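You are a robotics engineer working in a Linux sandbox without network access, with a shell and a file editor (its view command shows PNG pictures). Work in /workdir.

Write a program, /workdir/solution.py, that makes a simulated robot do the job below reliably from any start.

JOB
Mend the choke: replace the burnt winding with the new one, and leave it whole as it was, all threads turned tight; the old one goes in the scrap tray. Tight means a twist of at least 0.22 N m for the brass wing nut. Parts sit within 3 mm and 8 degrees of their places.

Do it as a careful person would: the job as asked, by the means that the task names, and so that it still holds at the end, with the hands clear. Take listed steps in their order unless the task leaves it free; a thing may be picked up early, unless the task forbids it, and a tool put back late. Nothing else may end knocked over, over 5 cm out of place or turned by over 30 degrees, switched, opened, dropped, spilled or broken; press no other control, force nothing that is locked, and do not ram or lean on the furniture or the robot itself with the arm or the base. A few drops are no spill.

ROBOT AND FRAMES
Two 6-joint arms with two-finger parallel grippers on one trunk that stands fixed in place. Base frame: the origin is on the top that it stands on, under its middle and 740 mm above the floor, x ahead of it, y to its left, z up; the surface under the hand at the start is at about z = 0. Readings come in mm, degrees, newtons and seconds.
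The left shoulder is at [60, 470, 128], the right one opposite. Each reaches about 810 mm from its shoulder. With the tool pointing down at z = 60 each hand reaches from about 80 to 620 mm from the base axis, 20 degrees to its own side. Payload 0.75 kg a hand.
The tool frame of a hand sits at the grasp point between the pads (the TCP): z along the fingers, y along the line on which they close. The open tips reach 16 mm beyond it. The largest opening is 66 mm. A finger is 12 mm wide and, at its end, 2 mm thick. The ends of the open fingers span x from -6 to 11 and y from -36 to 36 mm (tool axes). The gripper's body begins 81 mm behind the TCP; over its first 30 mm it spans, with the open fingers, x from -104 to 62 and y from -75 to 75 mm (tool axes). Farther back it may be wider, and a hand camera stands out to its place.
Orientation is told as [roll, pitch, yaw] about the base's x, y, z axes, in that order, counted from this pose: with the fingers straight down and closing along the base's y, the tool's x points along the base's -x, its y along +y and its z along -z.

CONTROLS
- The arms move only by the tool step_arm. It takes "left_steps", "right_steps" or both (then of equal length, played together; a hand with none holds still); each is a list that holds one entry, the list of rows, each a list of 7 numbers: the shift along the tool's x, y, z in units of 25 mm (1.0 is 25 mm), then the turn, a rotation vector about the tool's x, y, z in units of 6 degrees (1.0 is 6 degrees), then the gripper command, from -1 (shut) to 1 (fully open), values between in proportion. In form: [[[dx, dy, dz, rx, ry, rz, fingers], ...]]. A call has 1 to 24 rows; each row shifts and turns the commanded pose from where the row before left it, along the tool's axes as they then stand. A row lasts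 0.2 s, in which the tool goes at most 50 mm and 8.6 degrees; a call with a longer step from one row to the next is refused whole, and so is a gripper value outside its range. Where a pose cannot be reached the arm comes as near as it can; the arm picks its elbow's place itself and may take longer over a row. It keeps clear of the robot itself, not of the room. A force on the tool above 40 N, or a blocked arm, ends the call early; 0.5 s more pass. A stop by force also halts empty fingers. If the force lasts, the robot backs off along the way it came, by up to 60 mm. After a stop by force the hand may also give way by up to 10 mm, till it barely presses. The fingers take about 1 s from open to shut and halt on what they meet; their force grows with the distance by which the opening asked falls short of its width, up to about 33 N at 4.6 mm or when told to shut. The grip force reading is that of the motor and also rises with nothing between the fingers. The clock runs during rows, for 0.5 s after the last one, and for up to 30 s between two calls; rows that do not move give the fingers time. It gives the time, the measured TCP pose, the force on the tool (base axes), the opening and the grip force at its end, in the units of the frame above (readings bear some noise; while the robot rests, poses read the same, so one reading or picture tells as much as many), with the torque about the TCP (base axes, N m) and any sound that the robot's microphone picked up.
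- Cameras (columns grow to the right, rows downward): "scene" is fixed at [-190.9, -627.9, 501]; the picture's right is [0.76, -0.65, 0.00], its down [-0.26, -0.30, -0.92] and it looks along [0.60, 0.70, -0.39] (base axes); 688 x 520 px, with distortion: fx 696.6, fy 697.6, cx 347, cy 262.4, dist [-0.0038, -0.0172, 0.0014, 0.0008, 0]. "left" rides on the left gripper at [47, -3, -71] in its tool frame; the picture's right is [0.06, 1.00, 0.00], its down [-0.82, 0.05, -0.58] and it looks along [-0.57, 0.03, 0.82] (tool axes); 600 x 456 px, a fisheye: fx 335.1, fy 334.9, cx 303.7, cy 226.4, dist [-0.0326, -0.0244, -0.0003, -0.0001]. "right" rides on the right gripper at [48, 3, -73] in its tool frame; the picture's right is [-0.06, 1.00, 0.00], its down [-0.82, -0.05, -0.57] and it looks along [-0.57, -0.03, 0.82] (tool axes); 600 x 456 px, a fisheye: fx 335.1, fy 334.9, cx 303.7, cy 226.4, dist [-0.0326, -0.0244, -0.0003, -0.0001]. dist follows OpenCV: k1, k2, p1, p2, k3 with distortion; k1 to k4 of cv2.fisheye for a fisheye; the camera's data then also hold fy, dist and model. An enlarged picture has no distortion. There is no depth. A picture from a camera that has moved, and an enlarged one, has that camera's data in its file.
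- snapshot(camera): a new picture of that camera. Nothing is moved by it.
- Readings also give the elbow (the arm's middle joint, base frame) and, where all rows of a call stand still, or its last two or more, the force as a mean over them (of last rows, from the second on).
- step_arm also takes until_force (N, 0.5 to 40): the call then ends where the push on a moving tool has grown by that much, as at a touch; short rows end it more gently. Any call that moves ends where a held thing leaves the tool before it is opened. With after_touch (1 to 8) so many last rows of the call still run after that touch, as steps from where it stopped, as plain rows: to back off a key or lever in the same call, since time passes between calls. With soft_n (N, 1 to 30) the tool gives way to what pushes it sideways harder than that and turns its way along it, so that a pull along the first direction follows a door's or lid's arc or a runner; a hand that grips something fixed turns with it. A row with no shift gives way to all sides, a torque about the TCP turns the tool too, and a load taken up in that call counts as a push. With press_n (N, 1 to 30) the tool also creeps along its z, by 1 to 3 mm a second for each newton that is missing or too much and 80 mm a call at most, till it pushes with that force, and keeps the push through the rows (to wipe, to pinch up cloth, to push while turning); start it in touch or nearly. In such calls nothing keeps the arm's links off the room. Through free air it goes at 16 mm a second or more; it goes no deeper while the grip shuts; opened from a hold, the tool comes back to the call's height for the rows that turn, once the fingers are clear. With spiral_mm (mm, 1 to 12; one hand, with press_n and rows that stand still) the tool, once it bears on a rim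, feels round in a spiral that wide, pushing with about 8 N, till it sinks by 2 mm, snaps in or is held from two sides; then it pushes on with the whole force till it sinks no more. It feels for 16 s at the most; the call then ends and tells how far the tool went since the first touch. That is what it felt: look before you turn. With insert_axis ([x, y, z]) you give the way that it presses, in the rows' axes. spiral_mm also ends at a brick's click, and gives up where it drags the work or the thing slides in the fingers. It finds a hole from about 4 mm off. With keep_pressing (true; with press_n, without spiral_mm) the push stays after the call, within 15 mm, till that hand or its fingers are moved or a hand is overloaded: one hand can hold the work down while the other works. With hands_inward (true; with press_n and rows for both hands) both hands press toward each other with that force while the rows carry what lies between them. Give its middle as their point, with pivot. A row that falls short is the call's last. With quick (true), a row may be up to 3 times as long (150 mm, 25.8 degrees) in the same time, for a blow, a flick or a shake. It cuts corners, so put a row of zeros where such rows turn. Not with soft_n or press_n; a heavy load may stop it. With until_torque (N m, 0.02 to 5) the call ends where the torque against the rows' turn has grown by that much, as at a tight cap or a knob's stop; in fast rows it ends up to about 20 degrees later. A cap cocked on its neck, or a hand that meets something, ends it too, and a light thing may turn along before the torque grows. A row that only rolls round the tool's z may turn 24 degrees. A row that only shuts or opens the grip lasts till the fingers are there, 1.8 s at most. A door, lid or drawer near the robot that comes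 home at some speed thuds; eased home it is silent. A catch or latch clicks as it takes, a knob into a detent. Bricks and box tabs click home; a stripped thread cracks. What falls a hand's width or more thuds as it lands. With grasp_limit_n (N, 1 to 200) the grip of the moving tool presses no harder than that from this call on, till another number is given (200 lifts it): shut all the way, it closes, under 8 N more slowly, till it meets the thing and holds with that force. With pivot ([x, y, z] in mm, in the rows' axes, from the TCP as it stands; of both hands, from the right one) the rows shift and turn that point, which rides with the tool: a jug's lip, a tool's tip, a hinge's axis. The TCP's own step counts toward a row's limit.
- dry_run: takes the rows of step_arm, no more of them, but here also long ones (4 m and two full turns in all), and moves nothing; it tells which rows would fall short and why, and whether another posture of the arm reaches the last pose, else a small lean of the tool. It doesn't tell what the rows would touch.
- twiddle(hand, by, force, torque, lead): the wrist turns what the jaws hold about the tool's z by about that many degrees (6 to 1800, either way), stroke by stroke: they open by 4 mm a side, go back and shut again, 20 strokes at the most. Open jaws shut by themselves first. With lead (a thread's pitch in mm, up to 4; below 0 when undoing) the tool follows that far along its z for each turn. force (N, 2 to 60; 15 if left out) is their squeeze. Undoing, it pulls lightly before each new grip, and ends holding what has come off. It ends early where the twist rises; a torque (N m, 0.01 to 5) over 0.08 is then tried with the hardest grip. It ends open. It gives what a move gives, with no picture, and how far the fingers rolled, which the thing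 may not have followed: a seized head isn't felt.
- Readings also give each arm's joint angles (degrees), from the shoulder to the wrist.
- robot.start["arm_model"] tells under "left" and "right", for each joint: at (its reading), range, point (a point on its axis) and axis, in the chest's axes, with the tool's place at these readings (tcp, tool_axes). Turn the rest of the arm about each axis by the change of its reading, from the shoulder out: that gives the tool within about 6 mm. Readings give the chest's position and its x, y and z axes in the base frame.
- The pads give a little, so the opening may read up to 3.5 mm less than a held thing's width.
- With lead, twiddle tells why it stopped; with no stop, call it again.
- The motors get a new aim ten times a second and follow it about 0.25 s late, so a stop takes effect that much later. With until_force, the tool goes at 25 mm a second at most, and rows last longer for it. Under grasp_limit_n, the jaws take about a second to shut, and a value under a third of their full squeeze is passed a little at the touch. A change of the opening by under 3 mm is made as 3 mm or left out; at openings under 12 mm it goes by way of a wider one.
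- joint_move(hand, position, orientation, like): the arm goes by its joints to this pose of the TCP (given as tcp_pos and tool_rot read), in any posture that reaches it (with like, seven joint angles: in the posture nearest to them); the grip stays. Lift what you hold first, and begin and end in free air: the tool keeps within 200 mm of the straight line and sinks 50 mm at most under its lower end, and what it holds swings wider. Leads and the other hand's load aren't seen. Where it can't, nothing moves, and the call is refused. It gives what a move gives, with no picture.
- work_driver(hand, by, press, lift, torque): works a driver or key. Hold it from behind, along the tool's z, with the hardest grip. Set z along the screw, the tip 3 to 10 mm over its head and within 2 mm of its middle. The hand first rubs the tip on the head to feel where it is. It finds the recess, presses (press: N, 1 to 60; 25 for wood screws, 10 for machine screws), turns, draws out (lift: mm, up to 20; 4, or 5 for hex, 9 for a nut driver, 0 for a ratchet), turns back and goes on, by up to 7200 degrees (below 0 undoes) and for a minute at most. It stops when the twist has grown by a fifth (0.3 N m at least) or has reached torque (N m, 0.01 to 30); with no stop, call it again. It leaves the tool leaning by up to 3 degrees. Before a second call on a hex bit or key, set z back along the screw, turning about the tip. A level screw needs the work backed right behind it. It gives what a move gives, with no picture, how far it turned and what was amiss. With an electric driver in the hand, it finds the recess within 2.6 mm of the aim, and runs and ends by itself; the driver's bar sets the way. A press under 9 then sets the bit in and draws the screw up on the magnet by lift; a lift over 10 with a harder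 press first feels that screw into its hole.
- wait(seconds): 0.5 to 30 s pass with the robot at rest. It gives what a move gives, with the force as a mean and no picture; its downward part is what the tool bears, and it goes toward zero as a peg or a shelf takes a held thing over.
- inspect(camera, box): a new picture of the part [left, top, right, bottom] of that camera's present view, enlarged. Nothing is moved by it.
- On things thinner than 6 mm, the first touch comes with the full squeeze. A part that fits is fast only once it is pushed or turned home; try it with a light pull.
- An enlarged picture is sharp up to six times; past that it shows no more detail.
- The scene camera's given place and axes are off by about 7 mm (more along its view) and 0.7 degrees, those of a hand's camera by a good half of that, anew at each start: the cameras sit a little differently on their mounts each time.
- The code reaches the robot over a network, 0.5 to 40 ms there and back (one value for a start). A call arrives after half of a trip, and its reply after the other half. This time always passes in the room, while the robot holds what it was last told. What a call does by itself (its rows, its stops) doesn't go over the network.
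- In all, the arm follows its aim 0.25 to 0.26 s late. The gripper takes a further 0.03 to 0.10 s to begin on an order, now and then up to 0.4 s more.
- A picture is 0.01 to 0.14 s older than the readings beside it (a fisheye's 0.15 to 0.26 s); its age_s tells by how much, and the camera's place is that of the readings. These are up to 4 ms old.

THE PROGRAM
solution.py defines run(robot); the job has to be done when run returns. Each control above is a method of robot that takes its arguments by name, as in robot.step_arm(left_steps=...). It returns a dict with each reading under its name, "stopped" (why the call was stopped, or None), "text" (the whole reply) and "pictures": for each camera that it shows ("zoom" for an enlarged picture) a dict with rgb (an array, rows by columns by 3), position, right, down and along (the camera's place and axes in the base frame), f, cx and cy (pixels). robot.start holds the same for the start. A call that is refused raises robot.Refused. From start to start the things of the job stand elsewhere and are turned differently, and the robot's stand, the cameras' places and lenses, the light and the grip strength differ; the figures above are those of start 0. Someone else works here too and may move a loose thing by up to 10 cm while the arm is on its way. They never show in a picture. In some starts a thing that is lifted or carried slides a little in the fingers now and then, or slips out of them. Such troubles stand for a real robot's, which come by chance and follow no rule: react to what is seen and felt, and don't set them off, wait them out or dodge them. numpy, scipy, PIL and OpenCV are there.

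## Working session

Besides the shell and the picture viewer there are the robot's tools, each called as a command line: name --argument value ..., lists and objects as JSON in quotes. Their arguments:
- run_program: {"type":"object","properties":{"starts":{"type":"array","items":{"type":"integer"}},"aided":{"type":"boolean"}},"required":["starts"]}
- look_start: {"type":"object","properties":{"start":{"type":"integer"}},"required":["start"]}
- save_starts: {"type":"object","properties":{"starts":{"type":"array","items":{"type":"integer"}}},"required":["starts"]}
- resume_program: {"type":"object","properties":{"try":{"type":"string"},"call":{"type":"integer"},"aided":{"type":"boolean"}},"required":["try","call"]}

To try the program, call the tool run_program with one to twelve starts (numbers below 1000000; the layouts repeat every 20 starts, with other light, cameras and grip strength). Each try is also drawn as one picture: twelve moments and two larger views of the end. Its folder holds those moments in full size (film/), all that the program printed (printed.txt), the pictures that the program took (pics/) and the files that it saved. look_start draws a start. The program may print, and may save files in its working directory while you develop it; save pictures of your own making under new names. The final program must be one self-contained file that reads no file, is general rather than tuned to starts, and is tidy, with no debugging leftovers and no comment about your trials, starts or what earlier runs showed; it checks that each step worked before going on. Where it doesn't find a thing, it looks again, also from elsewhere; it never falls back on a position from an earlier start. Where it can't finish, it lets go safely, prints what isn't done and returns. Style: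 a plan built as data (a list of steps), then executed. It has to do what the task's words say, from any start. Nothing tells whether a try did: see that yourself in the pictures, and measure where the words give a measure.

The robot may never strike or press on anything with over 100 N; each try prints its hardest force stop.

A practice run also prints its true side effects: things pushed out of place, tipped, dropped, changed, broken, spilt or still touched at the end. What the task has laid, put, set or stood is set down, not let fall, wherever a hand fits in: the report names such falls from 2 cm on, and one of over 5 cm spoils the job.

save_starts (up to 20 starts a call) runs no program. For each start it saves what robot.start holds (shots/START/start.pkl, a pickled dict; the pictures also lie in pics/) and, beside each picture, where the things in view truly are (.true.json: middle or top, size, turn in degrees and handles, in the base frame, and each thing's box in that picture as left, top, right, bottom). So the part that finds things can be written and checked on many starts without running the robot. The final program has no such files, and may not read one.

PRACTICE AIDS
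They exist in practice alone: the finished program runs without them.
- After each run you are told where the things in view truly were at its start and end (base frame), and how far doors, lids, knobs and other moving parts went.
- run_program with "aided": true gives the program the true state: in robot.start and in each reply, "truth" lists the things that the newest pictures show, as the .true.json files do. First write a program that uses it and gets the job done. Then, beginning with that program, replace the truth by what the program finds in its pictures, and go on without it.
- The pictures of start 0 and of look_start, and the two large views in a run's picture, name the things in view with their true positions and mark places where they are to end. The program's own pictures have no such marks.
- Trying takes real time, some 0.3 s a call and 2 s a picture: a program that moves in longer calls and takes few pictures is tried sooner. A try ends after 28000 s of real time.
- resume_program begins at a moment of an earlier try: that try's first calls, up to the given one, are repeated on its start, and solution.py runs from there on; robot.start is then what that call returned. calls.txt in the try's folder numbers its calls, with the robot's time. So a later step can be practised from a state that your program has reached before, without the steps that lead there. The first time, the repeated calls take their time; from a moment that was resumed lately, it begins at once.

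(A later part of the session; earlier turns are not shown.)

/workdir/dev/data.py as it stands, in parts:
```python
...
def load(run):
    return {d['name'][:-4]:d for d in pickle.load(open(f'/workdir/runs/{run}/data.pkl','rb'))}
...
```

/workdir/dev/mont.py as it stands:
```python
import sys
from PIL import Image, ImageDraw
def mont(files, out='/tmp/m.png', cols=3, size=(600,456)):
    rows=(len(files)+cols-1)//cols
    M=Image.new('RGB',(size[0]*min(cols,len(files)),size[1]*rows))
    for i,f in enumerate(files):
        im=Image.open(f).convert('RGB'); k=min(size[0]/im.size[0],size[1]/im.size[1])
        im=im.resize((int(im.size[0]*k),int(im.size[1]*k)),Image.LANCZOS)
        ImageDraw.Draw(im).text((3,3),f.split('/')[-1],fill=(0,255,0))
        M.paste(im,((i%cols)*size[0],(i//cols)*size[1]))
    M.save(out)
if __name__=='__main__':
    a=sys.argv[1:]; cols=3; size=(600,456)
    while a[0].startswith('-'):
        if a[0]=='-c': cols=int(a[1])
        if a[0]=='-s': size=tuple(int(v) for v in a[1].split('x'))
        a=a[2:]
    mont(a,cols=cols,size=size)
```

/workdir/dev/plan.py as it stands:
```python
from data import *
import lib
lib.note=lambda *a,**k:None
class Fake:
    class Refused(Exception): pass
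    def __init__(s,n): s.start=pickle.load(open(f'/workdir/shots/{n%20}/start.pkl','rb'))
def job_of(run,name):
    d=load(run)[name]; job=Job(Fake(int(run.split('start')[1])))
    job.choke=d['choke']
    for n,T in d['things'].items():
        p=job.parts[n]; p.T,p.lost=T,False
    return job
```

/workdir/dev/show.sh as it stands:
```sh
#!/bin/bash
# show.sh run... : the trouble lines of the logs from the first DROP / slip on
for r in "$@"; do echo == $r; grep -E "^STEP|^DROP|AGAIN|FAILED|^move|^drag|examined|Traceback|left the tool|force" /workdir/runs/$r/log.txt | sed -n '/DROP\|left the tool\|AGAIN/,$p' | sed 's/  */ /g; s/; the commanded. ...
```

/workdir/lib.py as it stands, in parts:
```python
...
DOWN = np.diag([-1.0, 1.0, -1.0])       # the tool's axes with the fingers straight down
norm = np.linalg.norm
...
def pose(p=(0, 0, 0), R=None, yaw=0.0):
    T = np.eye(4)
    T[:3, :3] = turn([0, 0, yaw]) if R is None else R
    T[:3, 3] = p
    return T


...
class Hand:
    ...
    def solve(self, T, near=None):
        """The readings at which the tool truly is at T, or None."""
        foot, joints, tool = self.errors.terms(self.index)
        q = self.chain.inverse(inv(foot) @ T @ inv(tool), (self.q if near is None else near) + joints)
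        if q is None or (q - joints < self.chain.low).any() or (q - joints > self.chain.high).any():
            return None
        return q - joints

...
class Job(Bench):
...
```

```bash
cd /workdir; dev/show.sh 023_start72 023_start74 | grep -v "^STEP" | uniq | cut -c1-125
```

```text
== 023_start72
DROP bar [ -1. -52. 135.]
 examined bar 0.81 0.81 o052.jpg err [-0.2 -0.2 1.5] ttilt 172 at [299.8 -38.8 4. ] yaw -85.4 tilt 4.2
drag bar left [299.76 -38.79 3.99] [-23.42 44.18 0. ] lean 24.00
AGAIN the bar has been dragged
 examined bar 0.93 0.93 o054.jpg err [-0.2 0.7 1. ] ttilt 180 at [276.2 10.1 10.5] yaw 90.9 tilt 179.4
move bar left [190. 30. 0.] 90.92 slant 0.00 lean 34.00 34.46
move bar right [352.64 -40.38 96. ] -92.07 slant 0.00 lean 0.16 0.00
DROP bar [ 1. 18. 141.]
 examined bar 0.81 0.81 o064.jpg err [ 1.5 0.9 -2. ] ttilt 0 at [489. -50.5 7.4] yaw -90.4 tilt 167.9
move bar right [352.64 -40.38 96. ] -92.07 slant 0.00 lean 12.08 0.00
AGAIN the right hand cannot reach its place
move bar right [ 205. -270. 0.] -90.72 slant 0.00 lean 15.31 12.20
move bar right [352.64 -40.38 96. ] -92.07 slant 0.00 lean 0.16 0.00
DROP bar [ 2. 25. 142.]
 examined bar 0.76 0.76 o076.jpg err [ 0.1 1.6 12. ] ttilt 0 at [375.6 -42. 84.5] yaw -92.3 tilt 6.0
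drag bar right [375.59 -42.02 84.5 ] [ 23.42 -44.18 0. ] lean 0.00
AGAIN the bar has been dragged
 examined bar 0.53 0.54 o078.jpg err [ 2.6 2.6 17.3] ttilt 90 at [387.7 -60.2 33.1] yaw 88.2 tilt 112.7
AGAIN the left hand was stopped
 examined bar 0.58 0.59 o079.jpg err [3. 2.3 8.8] ttilt 90 at [388. -60.4 24.6] yaw -91.9 tilt 113.4
drag bar right [379.77 -60.06 21.04] [ 93.22 -58.4 0. ] lean 12.00
AGAIN the bar has been dragged
 examined bar 0.58 0.58 o081.jpg err [ 2.7 2.7 17.4] ttilt 90 at [387.8 -60. 33.1] yaw -91.9 tilt 112.4
drag bar right [379.49 -59.63 29.7 ] [ 93.22 -58.4 0. ] lean 12.00
AGAIN the right hand cannot reach its place
 examined bar 0.61 0.60 o083.jpg err [3.4 1.7 9. ] ttilt 90 at [388.5 -60.8 24.8] yaw -91.9 tilt 113.6
drag bar right [380.22 -60.84 21.24] [109.93 -3.97 0. ] lean 12.00
AGAIN the bar has been dragged
 examined bar 0.52 0.52 o085.jpg err [ 2.2 1.5 17.1] ttilt 90 at [387.3 -61.3 32.8] yaw -92.0 tilt 112.7
AGAIN the left hand was stopped
 examined bar 0.61 0.61 o086.jpg err [ 3.2 4.1 10. ] ttilt 90 at [388.4 -58.6 25.8] yaw -91.9 tilt 113.6
drag bar right [380.12 -58.31 22.16] [109.93 -3.97 0. ] lean 24.00
AGAIN the bar has been dragged
 examined bar 0.86 0.86 o088.jpg err [1. 0.6 0.9] ttilt 164 at [399.8 -63.8 3.5] yaw 88.0 tilt 13.9
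move yoke right [352.64 -40.38 74. ] -92.07 slant 0.00 lean 0.00 0.00
DROP yoke [ 0. 33. 96.]
 examined yoke 0.59 0.59 o093.jpg err [-2. -0.9 7. ] ttilt 90 at [446.4 -51.9 19.5] yaw 94.4 tilt 92.6
move yoke right [ 205. -240. 24.9] 89.21 slant 37.49 lean 24.13 52.51
AGAIN the yoke has been turned over
 examined yoke 0.85 0.85 o099.jpg err [2. 0.6 0.2] ttilt 90 at [ 171.4 -243.7 12.1] yaw 100.6 tilt 89.6
move yoke right [ 190. -240. 7.41] 100.66 slant 37.49 lean 0.42 52.51
AGAIN the yoke has been turned over
 examined yoke 0.86 0.86 o104.jpg err [ 1.4 1.2 -0.1] ttilt 180 at [ 187.8 -241.3 -0.1] yaw 100.6 tilt 0.5
move yoke right [352.64 -40.38 74. ] -92.07 slant 0.00 lean 0.49 0.00
DROP yoke [ -4. -77. 96.]
 examined yoke 0.85 0.85 o109.jpg err [ -0.1 -1.2 -93.2] ttilt 180 at [274.6 -35.8 0.8] yaw 86.0 tilt 0.5
drag yoke left [274.59 -35.81 0.82] [-23.42 44.18 0. ] lean 0.00
AGAIN the yoke has been dragged
 examined yoke 0.82 0.82 o111.jpg err [-0.4 0.2 1.4] ttilt 180 at [249.9 9.5 1.4] yaw 85.7 tilt 0.7
move yoke right [352.64 -40.38 74. ] -92.07 slant 0.00 lean 0.74 0.00
DROP yoke [ -2. -35. 93.]
 examined yoke 0.80 0.80 o115.jpg err [ 0.7 1.6 -0.6] ttilt 90 at [277.5 -36.5 10.9] yaw 95.4 tilt 87.6
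move burnt winding right [352.64 -40.38 26. ] -92.07 slant 0.00 lean 0.00 0.00
DROP burnt winding [ 1. 10. 88.]
 examined burnt winding 0.60 0.60 o119.jpg err [ 0.1 -0.1 2. ] ttilt 180 at [470.2 -31.8 2. ] yaw -37.7 tilt 0.2
move burnt winding right [ 190. -210. 0.] -37.68 slant 0.00 lean 24.00 24.12
move burnt winding right [ 405.02 -314.96 4. ] -92.44 slant 0.00 lean 0.14 0.00
move new winding left [190. 0. 0.] 169.29 slant 0.00 lean 0.40 0.00
move new winding right [352.64 -40.38 26. ] -92.07 slant 0.00 lean 0.14 0.00
DROP new winding [ 0. 6. 87.]
 examined new winding 0.72 0.72 o141.jpg err [118.2 9.3 -24. ] ttilt 0 at [468.4 -88.3 2. ] yaw -106.1 tilt 0.4
move new winding right [352.64 -40.38 26. ] -92.07 slant 0.00 lean 0.41 0.00
DROP new winding [ -1. -28. 84.]
 examined new winding 0.73 0.73 o145.jpg err [-46. -45.8 -4.4] ttilt 0 at [328.1 -29.6 36.3] yaw -82.5 tilt 68.7
move new winding right [ 205. -210. 11.63] -82.55 slant 28.98 lean 0.56 39.75
AGAIN the new winding has been turned over
 examined new winding 0.77 0.77 o151.jpg err [-136. -118.4 -26.7] ttilt 0 at [ 209.3 -205. -0.6] yaw -83.1 tilt 4.2
move new winding right [352.64 -40.38 26. ] -92.07 slant 0.00 lean 4.16 0.00
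drag yoke left [277.5 -36.54 11.16] [-23.42 44.18 0. ] lean 0.00
AGAIN the yoke has been dragged
 examined yoke 0.85 0.85 o159.jpg err [-26.8 47.2 0.9] ttilt 90 at [251.7 10. 13.1] yaw 95.9 tilt 91.0
move yoke left [220. 0. 7.49] -84.13 slant 37.49 lean 0.99 52.51
AGAIN the yoke has been turned over
 examined yoke 0.80 0.80 o164.jpg err [-72.9 33.2 -0.5] ttilt 90 at [216.1 -1.2 0.5] yaw 95.9 tilt 0.2
move yoke right [352.64 -40.38 74. ] -92.07 slant 0.00 lean 0.23 0.00
DROP yoke [ -1. -20. 94.]
 examined yoke 0.78 0.74 o169.jpg err [ 8.7 -0.9 6.6] ttilt 90 at [307.2 -38.4 21. ] yaw -90.7 tilt 102.6
drag yoke left [285.69 -38.1 16.25] [-23.42 44.18 0. ] lean 0.00
AGAIN the yoke has been dragged
 examined yoke 0.84 0.83 o171.jpg err [-17.5 40.9 -0.5] ttilt 90 at [282.7 4.7 11.6] yaw -88.8 tilt 90.2
move yoke left [220. 0. 7.71] -88.63 slant 37.49 lean 0.20 52.51
AGAIN the yoke has been turned over
 examined yoke 0.79 0.79 o176.jpg err [-69. 32.7 -0.6] ttilt 90 at [219.8 -2. 0.4] yaw -86.8 tilt 0.6
move yoke right [352.64 -40.38 74. ] -92.07 slant 0.00 lean 0.56 0.00
drag bar right [399.77 -63.76 6.44] [ 23.42 -44.18 0. ] lean 12.00
AGAIN the bar has been dragged
 examined bar 0.92 0.92 o187.jpg err [ 25. -41. -1.2] ttilt 168 at [ 429.6 -107.3 1.3] yaw -92.4 tilt 4.0
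move bar right [ 205. -270. 0.] -92.36 slant 0.00 lean 24.30 24.89
move bar right [352.64 -40.38 96. ] -92.07 slant 0.00 lean 0.30 0.00
DROP bar [ -5. -88. 136.]
 examined bar 0.90 0.90 o198.jpg err [-143.5 27.3 -1. ] ttilt 168 at [263.4 -32.8 10.5] yaw 86.9 tilt 179.5
drag bar left [263.37 -32.85 1.46] [-23.42 44.18 0. ] lean 0.00
AGAIN the bar has been dragged
 examined bar 0.94 0.94 o200.jpg err [-167.2 69.5 -1.3] ttilt 168 at [241.2 10.2 10.2] yaw 87.2 tilt 179.3
move bar right [352.64 -40.38 96. ] -92.07 slant 0.00 lean 0.66 0.00
DROP bar [ 0. -6. 140.]
 examined bar 0.89 0.89 o205.jpg err [-145.2 16.4 -1.3] ttilt 168 at [261.4 -43.8 1.2] yaw 97.0 tilt 1.8
move bar right [352.64 -40.38 96. ] -92.07 slant 0.00 lean 1.83 0.00
move left nut left [355.75 45.57 114. ] -92.07 slant 0.00 lean 0.18 0.00
DROP left nut [-133. 28. 140.]
 examined left nut 0.68 0.68 o220.jpg err [ 73. -36.8 0.6] ttilt 0 at [394.5 99.8 13.7] yaw 157.8 tilt 108.5
move right bush right [ 349.54 -126.32 105. ] -92.07 slant 0.00 lean 0.40 0.00
DROP right bush [ 59. -1. 137.]
 examined right bush 0.70 0.70 o225.jpg err [142.5 24.1 106. ] ttilt 0 at [ 349. -100.2 106.5] yaw 28.5 tilt 0.3
move right bush right [ 349.54 -126.32 105. ] -92.07 slant 0.00 lean 0.32 0.00
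move left bush left [355.75 45.57 105. ] -92.07 slant 0.00 lean 0.21 0.00
move left nut left [400. 135. 3.03] 67.83 slant 25.73 lean 34.06 48.76
AGAIN the left hand is held up
drag left nut left [394.18 101.11 11.66] [ 42.37 -26.55 0. ] lean 12.00
AGAIN the left nut has been dragged
 examined left nut 0.74 0.74 o242.jpg err [ 74.6 -39.4 3.1] ttilt 0 at [396.1 96.6 13.1] yaw 159.7 tilt 89.5
move left nut left [400. 135. 3.03] 69.71 slant 25.73 lean 28.71 39.79
AGAIN the left hand is held up
AGAIN no hand can take the left nut
FAILED ('seat', 'left nut') no hand can take the left nut
== 023_start74
DROP bar [ -0. -2. 140.]
 examined bar 0.79 0.79 o052.jpg err [ 0.2 -0.7 0.1] ttilt 0 at [320.9 29.1 96.6] yaw -92.3 tilt 1.3
move bar left [320.66 30.71 96. ] -91.94 slant 0.00 lean 1.25 0.00
DROP bar [ -0. -3. 138.]
 examined bar 0.84 0.84 o056.jpg err [-0.3 -0.4 -0.7] ttilt 175 at [260.3 34.2 1.8] yaw -81.5 tilt 2.9
drag bar left [260.26 34.22 1.78] [-42.43 26.45 0. ] lean 0.00
AGAIN the bar has been dragged
 examined bar 0.89 0.89 o058.jpg err [ 0.1 -1.7 0.7] ttilt 180 at [221.8 57.3 10.2] yaw 97.0 tilt 177.4
move bar left [250. 300. 0.] -172.95 slant 0.00 lean 12.28 12.01
move bar left [320.66 30.71 96. ] -91.94 slant 0.00 lean 0.39 0.00
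DROP bar [ 0. 16. 138.]
 examined bar 0.86 0.86 o069.jpg err [ 0.8 0.7 -0.5] ttilt 0 at [427.2 33.8 -0. ] yaw -84.8 tilt 8.1
move yoke left [320.66 30.71 74. ] -91.94 slant 0.00 lean 0.00 0.00
DROP yoke [-2. 55. 96.]
 examined yoke 0.81 0.81 o073.jpg err [ 1.3 -0.8 1.6] ttilt 0 at [381.1 31.9 1.6] yaw 88.2 tilt 0.6
drag yoke left [381.1 31.88 1.6 ] [ 3.72 109.94 0. ] lean 12.00
AGAIN the yoke has been dragged
 examined yoke 0.80 0.80 o075.jpg err [1. 0.6 0.7] ttilt 0 at [378.1 72.3 0.7] yaw 89.3 tilt 0.4
drag yoke left [378.11 72.29 0.73] [ 2.7 79.95 0. ] lean 12.00
AGAIN the yoke has been dragged
 examined yoke 0.81 0.81 o077.jpg err [2.2 0.7 1.3] ttilt 0 at [380.6 135.3 1.3] yaw 89.5 tilt 0.7
move yoke left [370. 240. 0.] 89.46 slant 0.00 lean 12.01 11.57
move yoke left [320.66 30.71 74. ] -91.94 slant 0.00 lean 0.12 0.00
DROP yoke [ 3. -82. 93.]
 examined yoke 0.81 0.81 o086.jpg err [0.2 0.5 1. ] ttilt 0 at [237.7 34. 1. ] yaw 91.3 tilt 1.4
move yoke left [190. 300. 0.] 91.32 slant 0.00 lean 1.40 0.08
move yoke left [320.66 30.71 74. ] -91.94 slant 0.00 lean 0.10 0.00
DROP yoke [-7. 65. 93.]
 examined yoke 0.74 0.74 o095.jpg err [ 2.1 -0.6 6.5] ttilt 0 at [388.2 29.8 6.5] yaw -92.7 tilt 3.1
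move burnt winding left [320.66 30.71 26. ] -91.94 slant 0.00 lean 0.00 0.00
DROP burnt winding [-2. 23. 88.]
 examined burnt winding 0.59 0.59 o099.jpg err [0.3 0.1 1.7] ttilt 64 at [344.4 31.3 32.4] yaw -92.8 tilt 63.5
move burnt winding left [205. 0. 8.89] -92.79 slant 21.73 lean 0.21 41.78
AGAIN the burnt winding has been turned over
 examined burnt winding 0.77 0.77 o104.jpg err [-0.8 0.5 0.9] ttilt 0 at [206.7 -1.2 0.9] yaw 86.4 tilt 0.7
move burnt winding right [ 373.35 -244.42 4. ] -92.23 slant 0.00 lean 0.65 0.00
move new winding left [320.66 30.71 26. ] -91.94 slant 0.00 lean 0.26 0.00
DROP new winding [ 6. -59. 87.]
 examined new winding 0.72 0.72 o115.jpg err [-0.2 -1.3 -0.5] ttilt 5 at [256.2 22.8 1.6] yaw -90.4 tilt 5.3
move new winding left [320.66 30.71 26. ] -91.94 slant 0.00 lean 5.34 0.00
DROP new winding [ 0. -4. 87.]
 examined new winding 0.74 0.80 o119.jpg err [-1.3 0.2 1. ] ttilt 90 at [231.2 -64. 24.1] yaw 125.9 tilt 90.2
move new winding left [190. 105. 13.61] 125.92 slant 36.22 lean 0.23 53.78
AGAIN the new winding has been turned over
 examined new winding 0.71 0.72 o124.jpg err [ 0.9 -2.9 -0.2] ttilt 180 at [187.1 102.1 -0.2] yaw -52.1 tilt 3.4
move new winding left [320.66 30.71 26. ] -91.94 slant 0.00 lean 3.36 0.00
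drag yoke left [388.2 29.76 6.48] [ 3.72 109.94 0. ] lean 12.00
AGAIN the yoke has been dragged
 examined yoke 0.78 0.78 o133.jpg err [ 0.9 -0.1 0.4] ttilt 0 at [391.5 111.2 0.4] yaw -91.7 tilt 1.0
move yoke left [415. 195. 0.] 178.35 slant 0.00 lean 24.01 23.43
move yoke left [320.66 30.71 74. ] -91.94 slant 0.00 lean 0.37 0.00
DROP yoke [ 0. -3. 95.]
 examined yoke 0.62 0.62 o142.jpg err [1. 0.6 1.2] ttilt 4 at [319.2 31.7 79.2] yaw -94.4 tilt 4.6
move yoke left [320.66 30.71 74. ] -91.94 slant 0.00 lean 4.55 0.00
move bar right [ 190. -240. 0.] -84.76 slant 0.00 lean 25.24 24.32
move bar right [320.66 30.71 96. ] -91.94 slant 0.00 lean 0.66 0.00
DROP bar [ -8. -77. 141.]
 examined bar 0.87 0.87 o158.jpg err [ 0.3 -0.1 1.1] ttilt 0 at [236.1 41.5 1.6] yaw -87.3 tilt 1.1
move bar left [250. 300. 0.] 2.68 slant 0.00 lean 44.01 44.30
AGAIN the left hand cannot reach its place
move bar left [320.66 30.71 96. ] -91.94 slant 0.00 lean 0.31 44.27
DROP bar [ 0. 7. 138.]
 examined bar 0.86 0.86 o163.jpg err [ 79.7 2.3 -134.7] ttilt 3 at [407.7 30.1 1.8] yaw -80.6 tilt 4.6
move bar right [ 190. -240. 0.] -80.58 slant 0.00 lean 44.19 43.92
 !! 1239 step_arm stopped in row 13 (right hand): the held thing left the tool
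AGAIN the right hand was stopped
 examined bar 0.77 0.77 o167.jpg err [ 3.1 -0.8 -3.4] ttilt 175 at [385.4 2.7 8. ] yaw -83.6 tilt 174.4
drag bar right [386.3 2.72 0.31] [ 42.43 -26.45 0. ] lean 0.00
AGAIN the bar has been dragged
 examined bar 0.86 0.86 o169.jpg err [ 1.7 1. -1.4] ttilt 180 at [423.4 -16.6 -0.8] yaw -83.8 tilt 7.5
move bar right [ 190. -240. 0.] -83.82 slant 0.00 lean 25.06 23.22
move bar right [320.66 30.71 96. ] -91.94 slant 0.00 lean 0.16 0.00
move left nut left [323.56 116.66 114. ] -91.94 slant 0.00 lean 0.17 0.00
DROP left nut [-82. 0. 138.]
 examined left nut 0.72 0.72 o186.jpg err [2.1 1.4 4.2] ttilt 0 at [390.7 85. 4.5] yaw -59.8 tilt 1.4
move right bush right [317.76 -55.25 105. ] -91.94 slant 0.00 lean 0.20 0.00
DROP right bush [114. -65. 138.]
 examined right bush 0.82 0.82 o190.jpg err [ 0.3 -0.7 2.5] ttilt 0 at [261. -83. 3.] yaw -73.8 tilt 0.1
move right bush right [205. -90. 0.] -73.83 slant 0.00 lean 24.00 24.09
move right bush right [317.76 -55.25 105. ] -91.94 slant 0.00 lean 0.26 0.00
move left bush left [323.56 116.66 105. ] -91.94 slant 0.00 lean 0.18 0.00
move left nut left [415. 150. 0.] -59.81 slant 0.00 lean 24.00 25.30
move left nut left [415. 150. 0.] -59.57 slant 0.00 lean 12.06 12.58
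move left nut left [323.56 116.66 120.3 ] -91.94 slant 0.00 lean 0.37 0.00
```

```bash
cd /workdir; awk '/STEP seat bar/,/STEP dropper left nut/' runs/023_start72/log.txt | sed 's/  */ /g; s/ dq .*F/ F/' | cut -c1-190 | tail -22; grep -n "!!" runs/023_start72/log.txt | cut -c1-260 | grep -v "until\|torque" | tail -22
```

```text
 drive r t=3134 mv [-0.2 -0.3 1.9] miss [-0.09 -0.39 -0.9 -0.28 0.1 -0.14] F [-3.2, -5.2, -6.2] 
 drive r t=3136 mv [0.1 0.4 0.9] miss [ 0.13 -0.51 1.84 0.08 -0.28 0.1 ] F [7.0, 8.4, 1.8] 
 drive r t=3137 mv [-0.1 0.5 -1.8] miss [-0.71 -0.2 3.84 0.21 -0.01 -0.13] F [3.5, 5.7, 0.1] 
 drive r t=3138 mv [ 0.7 0.2 -3.8] miss [ 0.01 -0.48 0.43 -0.2 0.03 -0.15] F [-0.8, -1.8, -4.3] 
 locate 0.82 38.84 [ 0.68 0.01 0.26 -0. 0.06 0.04]
 see bar 0.88 213.65 [-0.07 0.04 -0.17 0.11 0.14 0.03] o214.jpg err [-54.3 22.4 129.9] ttilt 168 at [352.3 -41. 132.4] yaw -92.3 tilt 0.1 held [ 0.14 0.08 -0.35 -0.73 -1.21 -0.05]
 line up [-0.36 -0.59 0.44 -0.05 0.14 -0.19]
 drive r t=3140 mv [ 0.3 0.6 -0.4] miss [-1.04 0.34 -3.85 -0.46 0.35 0.04] F [-6.2, -7.6, -7.0] 
 drive r t=3141 mv [ 1. -0.3 3.9] miss [ 0.24 0.11 -0.35 -0.02 0.01 0.02] F [4.0, 4.7, -1.8] 
 locate 0.86 38.91 [0.28 0.35 0.57 0.03 0.12 0.03]
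 see bar 0.85 213.64 [-0.02 -0.04 0.13 0.04 -0.08 -0.03] o215.jpg err [-53.9 22.9 128.7] ttilt 168 at [352.8 -40.5 131.2] yaw -92.0 tilt 0.1 held [ 0.11 0.04 -0.21 -0.69 -1.28 -0.07]
 line up [ 0.14 -0.11 -0.76 -0.11 0.02 0.04]
 drive r t=3144 mv [ -0.3 0.1 -12.2] miss [ 0.25 -0.29 -0.67 0.07 -0.15 0.02] F [7.3, 11.5, 1.6] 
 lowered 120.00 [ 0.29 -0.27 22.35 0.07 -0.15 0.04]
 drive r t=3147 mv [ -0.4 0.4 -23.3] miss [-0.55 -0.49 11.48 0.9 -0.61 0.2 ] F [-2.1, -1.9, 0.0] 
 lowered 96.00 [-0.44 -0.14 10.54 0.88 -0.62 0.2 ]
 drive r t=3149 mv [ 0.5 0.5 -14. ] miss [-0.39 -0.46 3.55 0.53 -0.31 0.13] F [-3.4, -4.6, -7.1] 
 lowered 96.00 [-0.33 -0.26 0.08 0.52 -0.31 0.15]
 drive r t=3154 mv [ 0.9 0.6 20.3] miss [-0.86 -1.67 -4.42 -0.47 0.22 0.05] F [-5.1, -7.6, -5.0] 
 locate 0.69 188.77 [-0.51 -0.71 0.97 0.19 0.03 0.4 ]
 see bar 0.81 211.53 [-0.28 0.22 0.38 -0.08 -0.47 -0.23] o216.jpg err [-54.1 23.1 93.9] ttilt 168 at [352.6 -40.3 96.4] yaw -92.1 tilt 0.3
STEP dropper left nut call 1765 t 3153.5
292:  !! 292 step_arm None | t: 462.1 right joints allow a turn about the tool's z of: [200.0, -140.0] heard: thud
550:  !! 549 step_arm stopped in row 16 (left hand): the arm was blocked (upper arm on something outside); the commanded pose is now the measured one | t: 955.8 left joints allow a turn about the tool's z of: [220.0, -120.0] the left upper arm leant on somethi
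695:  !! 691 step_arm stopped in row 17 (left hand): the arm was blocked (upper arm on something outside); the commanded pose is now the measured one | t: 1270.7 left joints allow a turn about the tool's z of: [220.0, -120.0] the left upper arm leant on someth
1181:  !! 1177 step_arm None | t: 2124.6 right joints allow a turn about the tool's z of: [200.0, -140.0] heard: thud hardest press of base, trunk or arm so far: 49 N stops so far: 2
1612:  !! 1598 step_arm None | t: 2863.7 right joints allow a turn about the tool's z of: [200.0, -150.0] heard: thud hardest press of base, trunk or arm so far: 49 N stops so far: 2
1803:  !! 1783 step_arm None | t: 3181.3 left joints allow a turn about the tool's z of: [220.0, -120.0] heard: thud hardest press of base, trunk or arm so far: 49 N stops so far: 2
```

```bash
cd /workdir; grep -n -B14 -A8 '!! 822' runs/023_start65/log.txt | sed 's/  */ /g; s/ bias .*F/ F/' | cut -c1-330; python3 dev/mont.py -c 2 -s 900x450 runs/023_start65/o100.jpg runs/023_start65/o101.jpg runs/023_start65/o102.jpg runs/023_start65/o114.jpg runs/023_start72/o076.jpg runs/023_start72/o078.jpg
```

```text
821- drive r t=1437 mv [ 14.7 47.7 -171.5] miss [-0. -0.37 3.82 0.38 -0.21 -0.05] dq [-0.04 -0.62 0.38 0.06 -0.19 -0.01] F [-5.9, -8.3, -1.2] 
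822- locate 0.67 139.16 [-0.96 -1.02 -3.12 0.22 0.21 -0.54]
823- see yoke 0.89 190.17 [ 0.88 -2.49 3.65 0.12 -0.42 0.34] o101.jpg err [2.7 1.8 5. ] ttilt 0 at [374.5 -15. 5. ] yaw 89.5 tilt 0.7
824- drive r t=1440 mv [ 2. 0.5 -29.8] miss [ 0.72 -0.69 0.16 0.03 0.05 0.18] dq [-0.13 -0.03 0.02 0.06 0.04 -0.33] F [-5.0, -7.0, -1.8] 
825- drive r t=1441 mv [-0.7 0.7 -0.2] miss [ 0.72 0.16 0.36 -0.02 -0.2 -0.32] dq [ 0.01 -0. -0.08 -0.17 -0.05 0.38] F [0.4, -0.1, -0.1] 
826- locate 0.66 103.06 [-0.96 -0.8 -1.96 -0.11 0.07 0.13]
827- see yoke 0.90 193.71 [-0.08 -0.38 -0.55 0.14 -0.12 -0.16] o102.jpg err [3.2 1.7 4.5] ttilt 0 at [374.9 -15.1 4.5] yaw 89.3 tilt 0.5
828- drive r t=1443 mv [-1.1 -1. -2.4] miss [ 0.11 0.47 -0.83 -0.01 -0.12 -0.27] dq [ 0.06 0.09 -0.01 -0.1 -0.17 0.34] F [4.3, 6.7, 0.2] 
829- drive r t=1444 mv [-0.1 -0.5 0.8] miss [-0.04 0.47 0.02 0.09 0.05 0.13] dq [-0. 0.05 -0.1 0.1 0.01 -0.16] F [1.7, 2.0, 0.9] 
830- shut 23.70
831- drive r t=1448 mv [-0. 0. 14.] miss [-1.24 -1.13 -0.64 -0.02 0.16 0.01] dq [-0.01 -0.24 0.58 0.12 -0.22 -0.06] F [-2.6, -2.9, -8.2] 
832- drive r t=1449 mv [1.2 1.1 0.6] miss [-0.63 -1.03 0.38 -0.09 -0.02 0.1 ] dq [ 0.02 -0.24 0.36 -0.07 -0.05 -0.07] F [-3.4, -5.9, -7.2] 
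833- locate 0.64 133.49 [ 0.39 -0.09 0.41 0.14 0.24 0.11]
834- see yoke 0.90 195.91 [-0.15 0.04 -0.26 0.17 0.03 -0.02] o103.jpg err [3.4 1.7 3.7] ttilt 0 at [374.1 -16.1 18.7] yaw 89.4 tilt 0.5 held [-0.85 -0.06 -0.99 0.22 -0.18 0.13]
835: !! 822 step_arm stopped in row 3 (right hand): the force on the tool passed its limit at 40 N (the readings are from after the stop); the commanded pose is now the measured one | t: 1461.1 right joints allow a turn about the tool's z of: [200.0, -150.0] stops so far: 1, the hardest at 40 N stopped in row 3 (right hand): the
836- drive r t=1461 mv [-125.3 49.9 75.3] miss [114.92 -3.2 -40.79 -2.59 1.71 0.83] dq [-11.03 19.64 -28.17 -0.18 12.52 -10.92] F [-5.7, -9.6, -6.3] the right hand was stopped
837-AGAIN the right hand was stopped
838- !! 823 step_arm stopped in row 4 (right hand): the force on the tool passed its limit at 40 N (the readings are from after the stop); the commanded pose is now the measured one | t: 1462.3 right joints allow a turn about the tool's z of: [200.0, -150.0] stops so far: 2, the hardest at 40 N stopped in row 4 (right hand): the
839- drive r t=1462 mv [-99.2 -46.4 150.4] miss [ 95.73 44.06 -154.69 -1.43 3.04 22.14] dq [ -7.15 28.96 -21.76 0.38 -2.03 -29.55] F [-5.7, -7.1, -4.9] the right hand was stopped
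840-AGAIN the right hand was stopped
841- !! 824 step_arm stopped in row 3 (right hand): the force on the tool passed its limit at 40 N (the readings are from after the stop); the commanded pose is now the measured one | t: 1463.5 right joints allow a turn about the tool's z of: [190.0, -150.0] stops so far: 3, the hardest at 40 N stopped in row 3 (right hand): the
842- drive r t=1464 mv [-95.7 -44.1 154.7] miss [ 90.24 41.81 -163.08 -2.43 3.81 21.2 ] dq [ -6.79 28.57 -19.33 0.37 -2.91 -28.34] F [-11.3, -16.2, -6.5] the right hand was stopped
843-AGAIN the right hand was stopped
```

View /tmp/m.png

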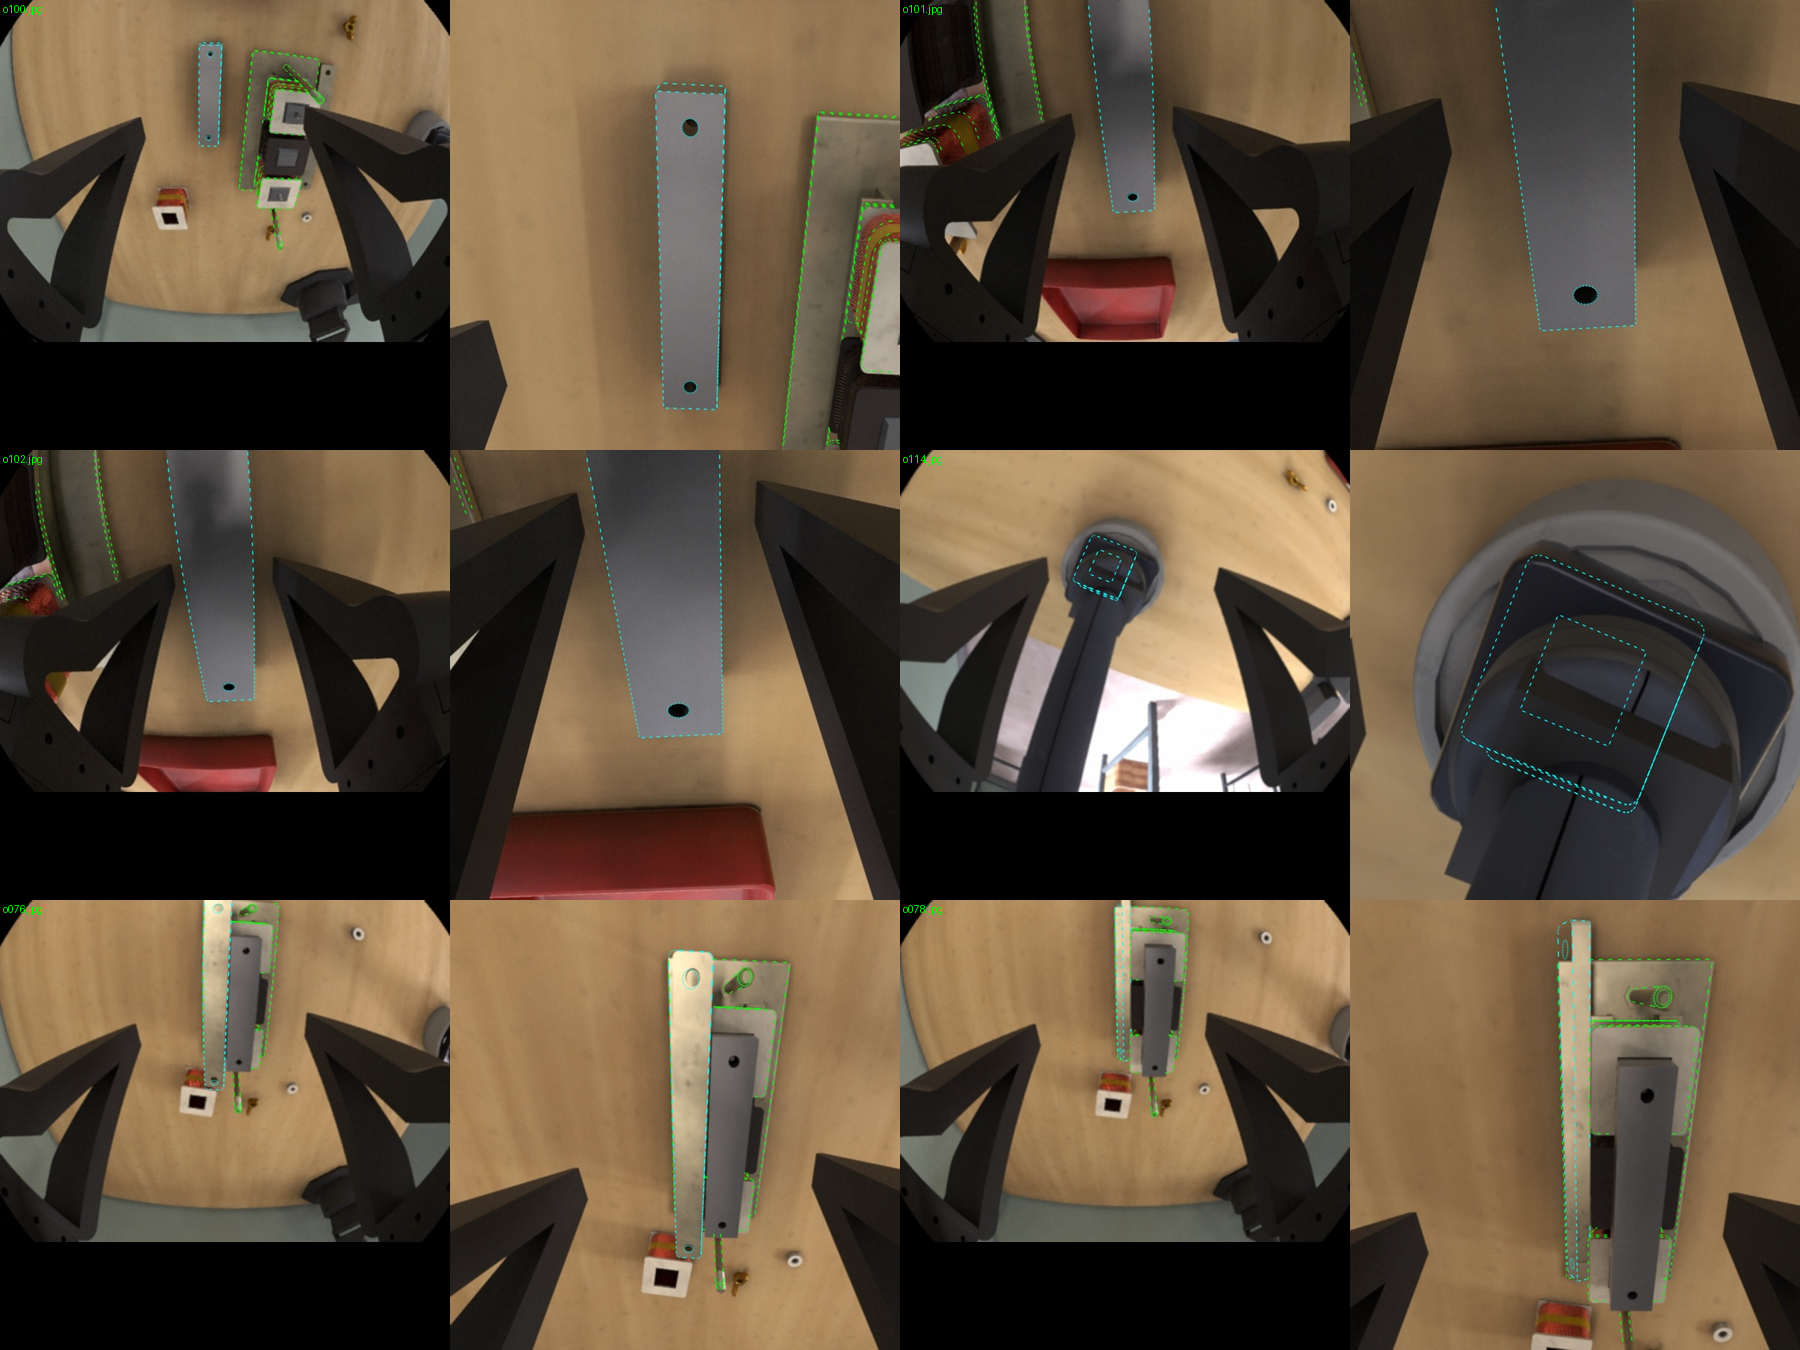

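```bash
cd /workdir; grep -h "upper arm" runs/02*/log.txt | cut -c1-420 | head -3; grep -c "upper arm" runs/02*/log.txt | grep -v ":0"; cat > /tmp/q.py <<'E'
import pickle,sys,numpy as np
for run,n in [a.split(':') for a in sys.argv[1:]]:
    C=pickle.load(open(f'/workdir/runs/{run}/calls.pkl','rb'))
    k,kw,r=C[int(n)-1]; h=[x for x in kw if x.endswith('_steps')][0][:-6]
    print(run,n,h,r[h+'_tcp_pos'],r[h+'_tool_rot'],'q',r[h+'_joint angles'],'elbow',r[h+'_elbow'])
E
python3 /tmp/q.py 023_start72:549 023_start72:691 023_start65:822 023_start65:825; grep -n "!!.*stopped" runs/023_start65/log.txt | tail -2 | cut -c1-300
```

```text
  !! 996 step_arm stopped in row 14 (left hand): the arm was blocked (upper arm on something outside); the commanded pose is now the measured one | t: 1835.9 left joints allow a turn about the tool's z of: [310.0, -40.0] the left upper arm leant on something, up to 35 N hardest press of base, trunk or arm so far: 34 N stops so far: 5, the hardest at 40 N stopped in row 14 (left hand): the arm was blocked (upper arm o
  !! 997 step_arm stopped in row 4 (left hand): the arm was blocked (upper arm on something outside); the commanded pose is now the measured one | t: 1837.2 left joints allow a turn about the tool's z of: [300.0, -40.0] the left upper arm leant on something, up to 61 N hardest press of base, trunk or arm so far: 61 N stops so far: 6, the hardest at 40 N stopped in row 4 (left hand): the arm was blocked (upper arm on 
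  !! 998 step_arm stopped in row 4 (left hand): the arm was blocked (upper arm on something outside); the commanded pose is now the measured one | t: 1838.5 left joints allow a turn about the tool's z of: [290.0, -50.0] the left upper arm leant on something, up to 55 N hardest press of base, trunk or arm so far: 61 N stops so far: 7, the hardest at 40 N stopped in row 4 (left hand): the arm was blocked (upper arm on 
runs/023_start65/log.txt:7
runs/023_start72/log.txt:2
023_start72 549 left [225.7, 312.8, 223.3] [-1.4, 1.7, 11.3] q [41.5, -24.9, 0.0, 115.3, 2.3, 89.5, 52.8] elbow [5.8, 517.9, 424.9]
023_start72 691 left [222.8, 310.3, 223.5] [-2.4, 2.8, 10.2] q [41.2, -24.9, 0.0, 115.4, 3.7, 89.5, 51.4] elbow [5.1, 518.0, 425.1]
023_start65 822 right [346.4, 13.0, 73.0] [5.9, 2.2, 84.0] q [57.8, 54.2, 0.0, 32.8, 4.4, 97.7, -25.7] elbow [208.1, -235.1, 254.9]
023_start65 825 right [331.9, 3.5, 50.2] [7.7, 6.1, 81.4] q [58.4, 53.2, 0.0, 39.3, 4.8, 96.2, -22.5] elbow [205.1, -235.1, 260.0]
1046:  !! 1001 step_arm stopped in row 6 (left hand): the arm was blocked (upper arm on something outside); the commanded pose is now the measured one | t: 1843.0 left joints allow a turn about the tool's z of: [270.0, -80.0] the left upper arm leant on something, up to 40 N hardest press of base, t
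1049:  !! 1002 step_arm stopped in row 4 (left hand): the arm was blocked (upper arm on something outside); the commanded pose is now the measured one | t: 1844.3 left joints allow a turn about the tool's z of: [260.0, -80.0] the left upper arm leant on something, up to 49 N hardest press of base, t
```

View /workdir/start0/pics/000_scene.png

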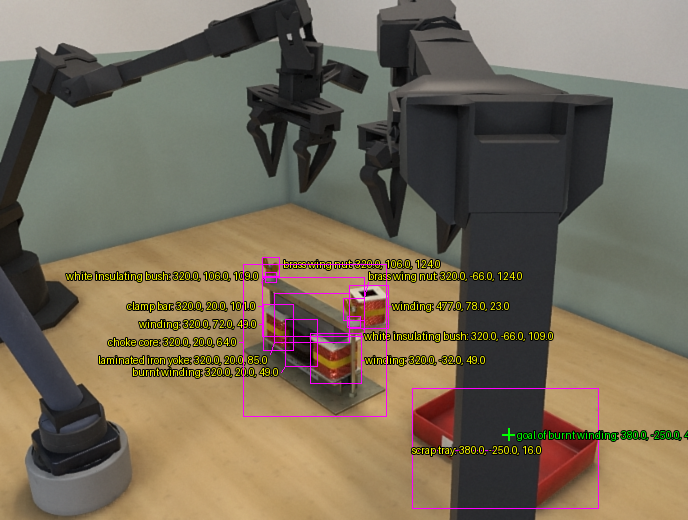

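```bash
cd /workdir; python3 /tmp/q.py 023_start65:996 023_start65:997 023_start65:1001 023_start65:1002; cat > dev/t13.py <<'E'
from plan import *
import glob
job=Job(Fake(0)); h=job.hands[0]
print(h.chain.low,h.chain.high)
for p in [(260,330,240),(220,200,240),(330,370,240),(350,380,240),(190,300,20),(190,300,70),(190,300,140),(205,315,20),(250,300,60),(250,300,140),(230,340,30),(230,340,100)]:
    q=h.solve(pose(p,DOWN)); print(p,round(norm(np.array(p[:2])-[60,470])),q)
for f in sorted(glob.glob('/workdir/runs/02*/calls.pkl')):
    C=pickle.load(open(f,'rb')); o=[]
    for s in('left','right'):
        R=[r for k,kw,r in C if s+'_elbow' in r]; r=min(R,key=lambda r:r[s+'_joint angles'][1]); o+=[r[s+'_joint angles'][:2],r[s+'_elbow']]
    print(f.split('/')[3],*o)
E
cd dev; python3 t13.py
```

```text
023_start65 996 left [183.4, 276.7, 213.6] [-21.0, -12.4, 57.1] q [77.5, -31.7, 0.0, 125.2, -23.5, 80.1, 135.0] elbow [37.1, 574.1, 414.8]
023_start65 997 left [147.2, 300.9, 188.2] [-6.6, -12.6, 49.5] q [77.4, -31.6, 0.0, 127.9, -14.0, 86.1, 127.4] elbow [37.1, 574.1, 414.8]
023_start65 1001 left [3.0, 385.8, 181.8] [38.8, 19.6, 23.6] q [77.1, -31.2, 0.0, 138.1, 23.3, 109.3, 94.2] elbow [36.9, 572.1, 415.9]
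023_start65 1002 left [-22.1, 402.3, 196.6] [46.4, 29.9, 23.8] q [77.2, -31.6, 0.0, 140.9, 31.5, 114.4, 89.4] elbow [36.0, 574.1, 415.1]
[-173. -102.   11. -173. -103. -173.] [173.  68. 176. 173. 124. 173.]
(260, 330, 240) 244 [ 34.99 -21.72 109.59   0.03  92.18  34.94]
(220, 200, 240) 314 [59.35 -8.62 97.41  0.05 91.25 59.3 ]
(330, 370, 240) 288 [ 20.32 -13.48 102.28   0.02  91.25  20.27]
(350, 380, 240) 304 [ 17.24 -10.54  99.38   0.02  91.21  17.19]
(190, 300, 20) 214 [ 52.6  -10.56 146.04   0.07  44.55  52.51]
(190, 300, 70) 214 [ 52.6  -18.53 141.1    0.05  57.47  52.52]
(190, 300, 140) 214 [ 52.6  -25.18 131.63   0.05  73.59  52.54]
(205, 315, 20) 212 [ 46.91 -10.88 146.37   0.06  44.55  46.82]
(250, 300, 60) 255 [ 41.82  -9.29 134.69   0.05  54.65  41.75]
(250, 300, 140) 255 [ 41.82 -16.95 124.9    0.04  72.1   41.76]
(230, 340, 30) 214 [ 37.41 -12.38 145.2    0.05  47.23  37.33]
(230, 340, 100) 214 [ 37.41 -21.99 137.37   0.04  64.67  37.34]
020_start47 [41.4, -23.5] [10.9, 513.0, 427.2] [29.0, -21.0] [15.1, -494.9, 429.0]
020_start48 [35.0, -24.3] [2.8, 510.2, 426.0] [36.2, -19.3] [24.9, -494.9, 431.0]
020_start49 [30.0, -23.6] [3.1, 503.1, 427.1] [33.9, -16.8] [36.0, -486.1, 432.0]
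020_start51 [33.5, -20.7] [18.0, 498.2, 430.0] [33.0, -21.6] [14.1, -500.0, 429.1]
020_start52 [30.8, -22.5] [9.1, 501.0, 427.7] [31.6, -17.3] [33.0, -487.0, 431.8]
020_start53 [34.9, -24.3] [3.2, 508.8, 425.9] [34.2, -18.7] [26.9, -492.0, 431.1]
020_start54 [38.6, -22.0] [15.2, 506.0, 428.1] [31.6, -21.8] [12.1, -499.0, 429.1]
020_start55 [35.3, -22.2] [12.1, 504.0, 428.0] [38.2, -25.6] [0.1, -517.0, 424.2]
020_start56 [41.7, -21.1] [21.1, 504.9, 429.0] [31.4, -27.1] [-11.0, -514.1, 422.0]
020_start57 [33.9, -20.8] [18.0, 498.0, 429.9] [31.1, -20.7] [17.1, -496.1, 430.0]
020_start58 [37.9, -21.9] [15.9, 505.0, 429.1] [30.4, -17.6] [31.0, -487.2, 432.0]
020_start59 [34.5, -25.8] [-3.1, 512.8, 424.0] [45.0, -26.0] [4.9, -525.1, 424.0]
021_start53 [46.4, -26.5] [5.0, 527.8, 423.0] [38.3, -21.7] [15.9, -505.0, 429.1]
021_start60 [38.1, -28.2] [-9.9, 524.9, 421.0] [35.1, -21.8] [14.1, -502.0, 428.9]
022_start61 [34.8, -24.4] [3.0, 509.9, 426.1] [35.2, -20.7] [19.1, -498.9, 430.1]
022_start62 [37.1, -22.8] [11.2, 507.1, 428.0] [33.4, -23.6] [6.2, -506.1, 427.1]
022_start72 [30.7, -22.8] [7.0, 501.0, 428.2] [32.0, -17.5] [31.9, -487.9, 432.0]
022_start74 [38.6, -21.8] [16.1, 504.9, 429.1] [31.2, -22.8] [7.2, -502.0, 428.1]
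023_start63 [30.3, -20.7] [17.1, 495.2, 430.0] [33.1, -20.5] [19.1, -497.0, 430.2]
023_start65 [77.5, -31.7] [37.1, 574.1, 414.8] [39.2, -31.5] [-22.3, -537.2, 415.2]
023_start72 [41.5, -24.9] [5.8, 517.9, 424.9] [36.7, -20.9] [18.9, -500.7, 429.8]
023_start74 [39.0, -21.8] [16.1, 505.1, 429.1] [29.4, -21.7] [11.9, -497.0, 428.9]
```

```bash
cd /workdir; ls dev; grep -l looks dev/*.py; cat dev/t8.py 2>/dev/null | head -40; grep -n "rummage\|looks" -A3 runs/023_start65/log.txt | grep -v "drive\|locate" | sed -n '/^9[5-9][0-9]/,$p' | head -20 | cut -c1-150
```

```text
arm1.py
base.py
data.py
drops.py
ed.py
geofit.py
hooks.py
kin.py
model.py
mont.py
pickerr.py
plan.py
plot.py
show.sh
slides.py
stack.py
t1.py
t10.py
t11.py
t12.py
t13.py
t2.py
t3.py
t4.py
t5.py
t6.py
t7.py
t8.py
t9.py
track.py
vis.py
dev/drops.py
dev/hooks.py
dev/t8.py
from plan import *
import time
lib.note=lambda *a,**k: print(*[x for x in a if not (hasattr(x,'ndim') and x.ndim==2)]) if 'rummage' in a[0] else None
def looks(run): return pickle.load(open(f'/workdir/runs/{run}/looks.pkl','rb'))
def diff(shape,A,B):
    return norm(apply(A,shape.middle)-apply(B,shape.middle)), np.degrees(np.arccos(abs(A[:3,:3].T@B[:3,:3]).diagonal().min().clip(0,1)))
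P=make_parts()
if __name__=='__main__':
  ims=[]
  for arg in sys.argv[1:]:
    if 'start' in arg: L=looks(arg); continue
    i=int(arg); D=L[i:i+3]; d=D[0]; pn=d['part']; sh=P[pn].shape; t=time.time()
    E=[Evidence(sight_of(d),blinds_of(d,pn)) for d in D]
    g=Ground([(a,b) for a,b,_ in blinds_of(d,pn)[1:]],5)
    F=Rummage(E,sh,g).poses(d['last'])
    print(i,pn,'%.1fs'%(time.time()-t),d['tr'] and (d['tr'][0].round(),d['tr'][1]['tilt']))
    for T in F:
        fits=[sight_of(d).fit(sh,T,pose(apply(T,sh.middle)),spread(2,2,2,2,2,2),blinds_of(d,pn),0) for d in D]
        print('   ',np.array([f.score for f in fits]),apply(T,sh.middle).round(),'yaw %.0f tilt %.0f'%(yaw_of(T),tilt_of(T)))
    ims.append(overlay(sight_of(D[1]),[(sh,F[0])],blinds_of(D[1],pn))[:456])
  save(ims,3)
950- [14.  6. 31.]
951- [18. 26. 34.]
952- [13. 17. 30.]]
953:  looks 15 3
--
1005:  rummage [1.34 1.33 1.31 1.25] [[151. 420.  30.]
1006- [158. 419.  35.]
1007- [149. 415.  31.]
1008- [157. 418.  37.]]
1009:  looks 16 20
--
1016:  rummage [1.04 1.04 1.04 1.  ] [[170. 468.  27.]
1017- [168. 483.  23.]
1018- [170. 467.  27.]
1019- [169. 472.  24.]]
1020:  looks 17 3
1023-    candidate 0.15 137.84 0.71 0.51 [639.94 321.91   5.48] -90.90
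--
1060:  rummage [0.53 0.5  0.49 0.48] [[17. -1. 34.]
1061- [15. 22. 29.]
```

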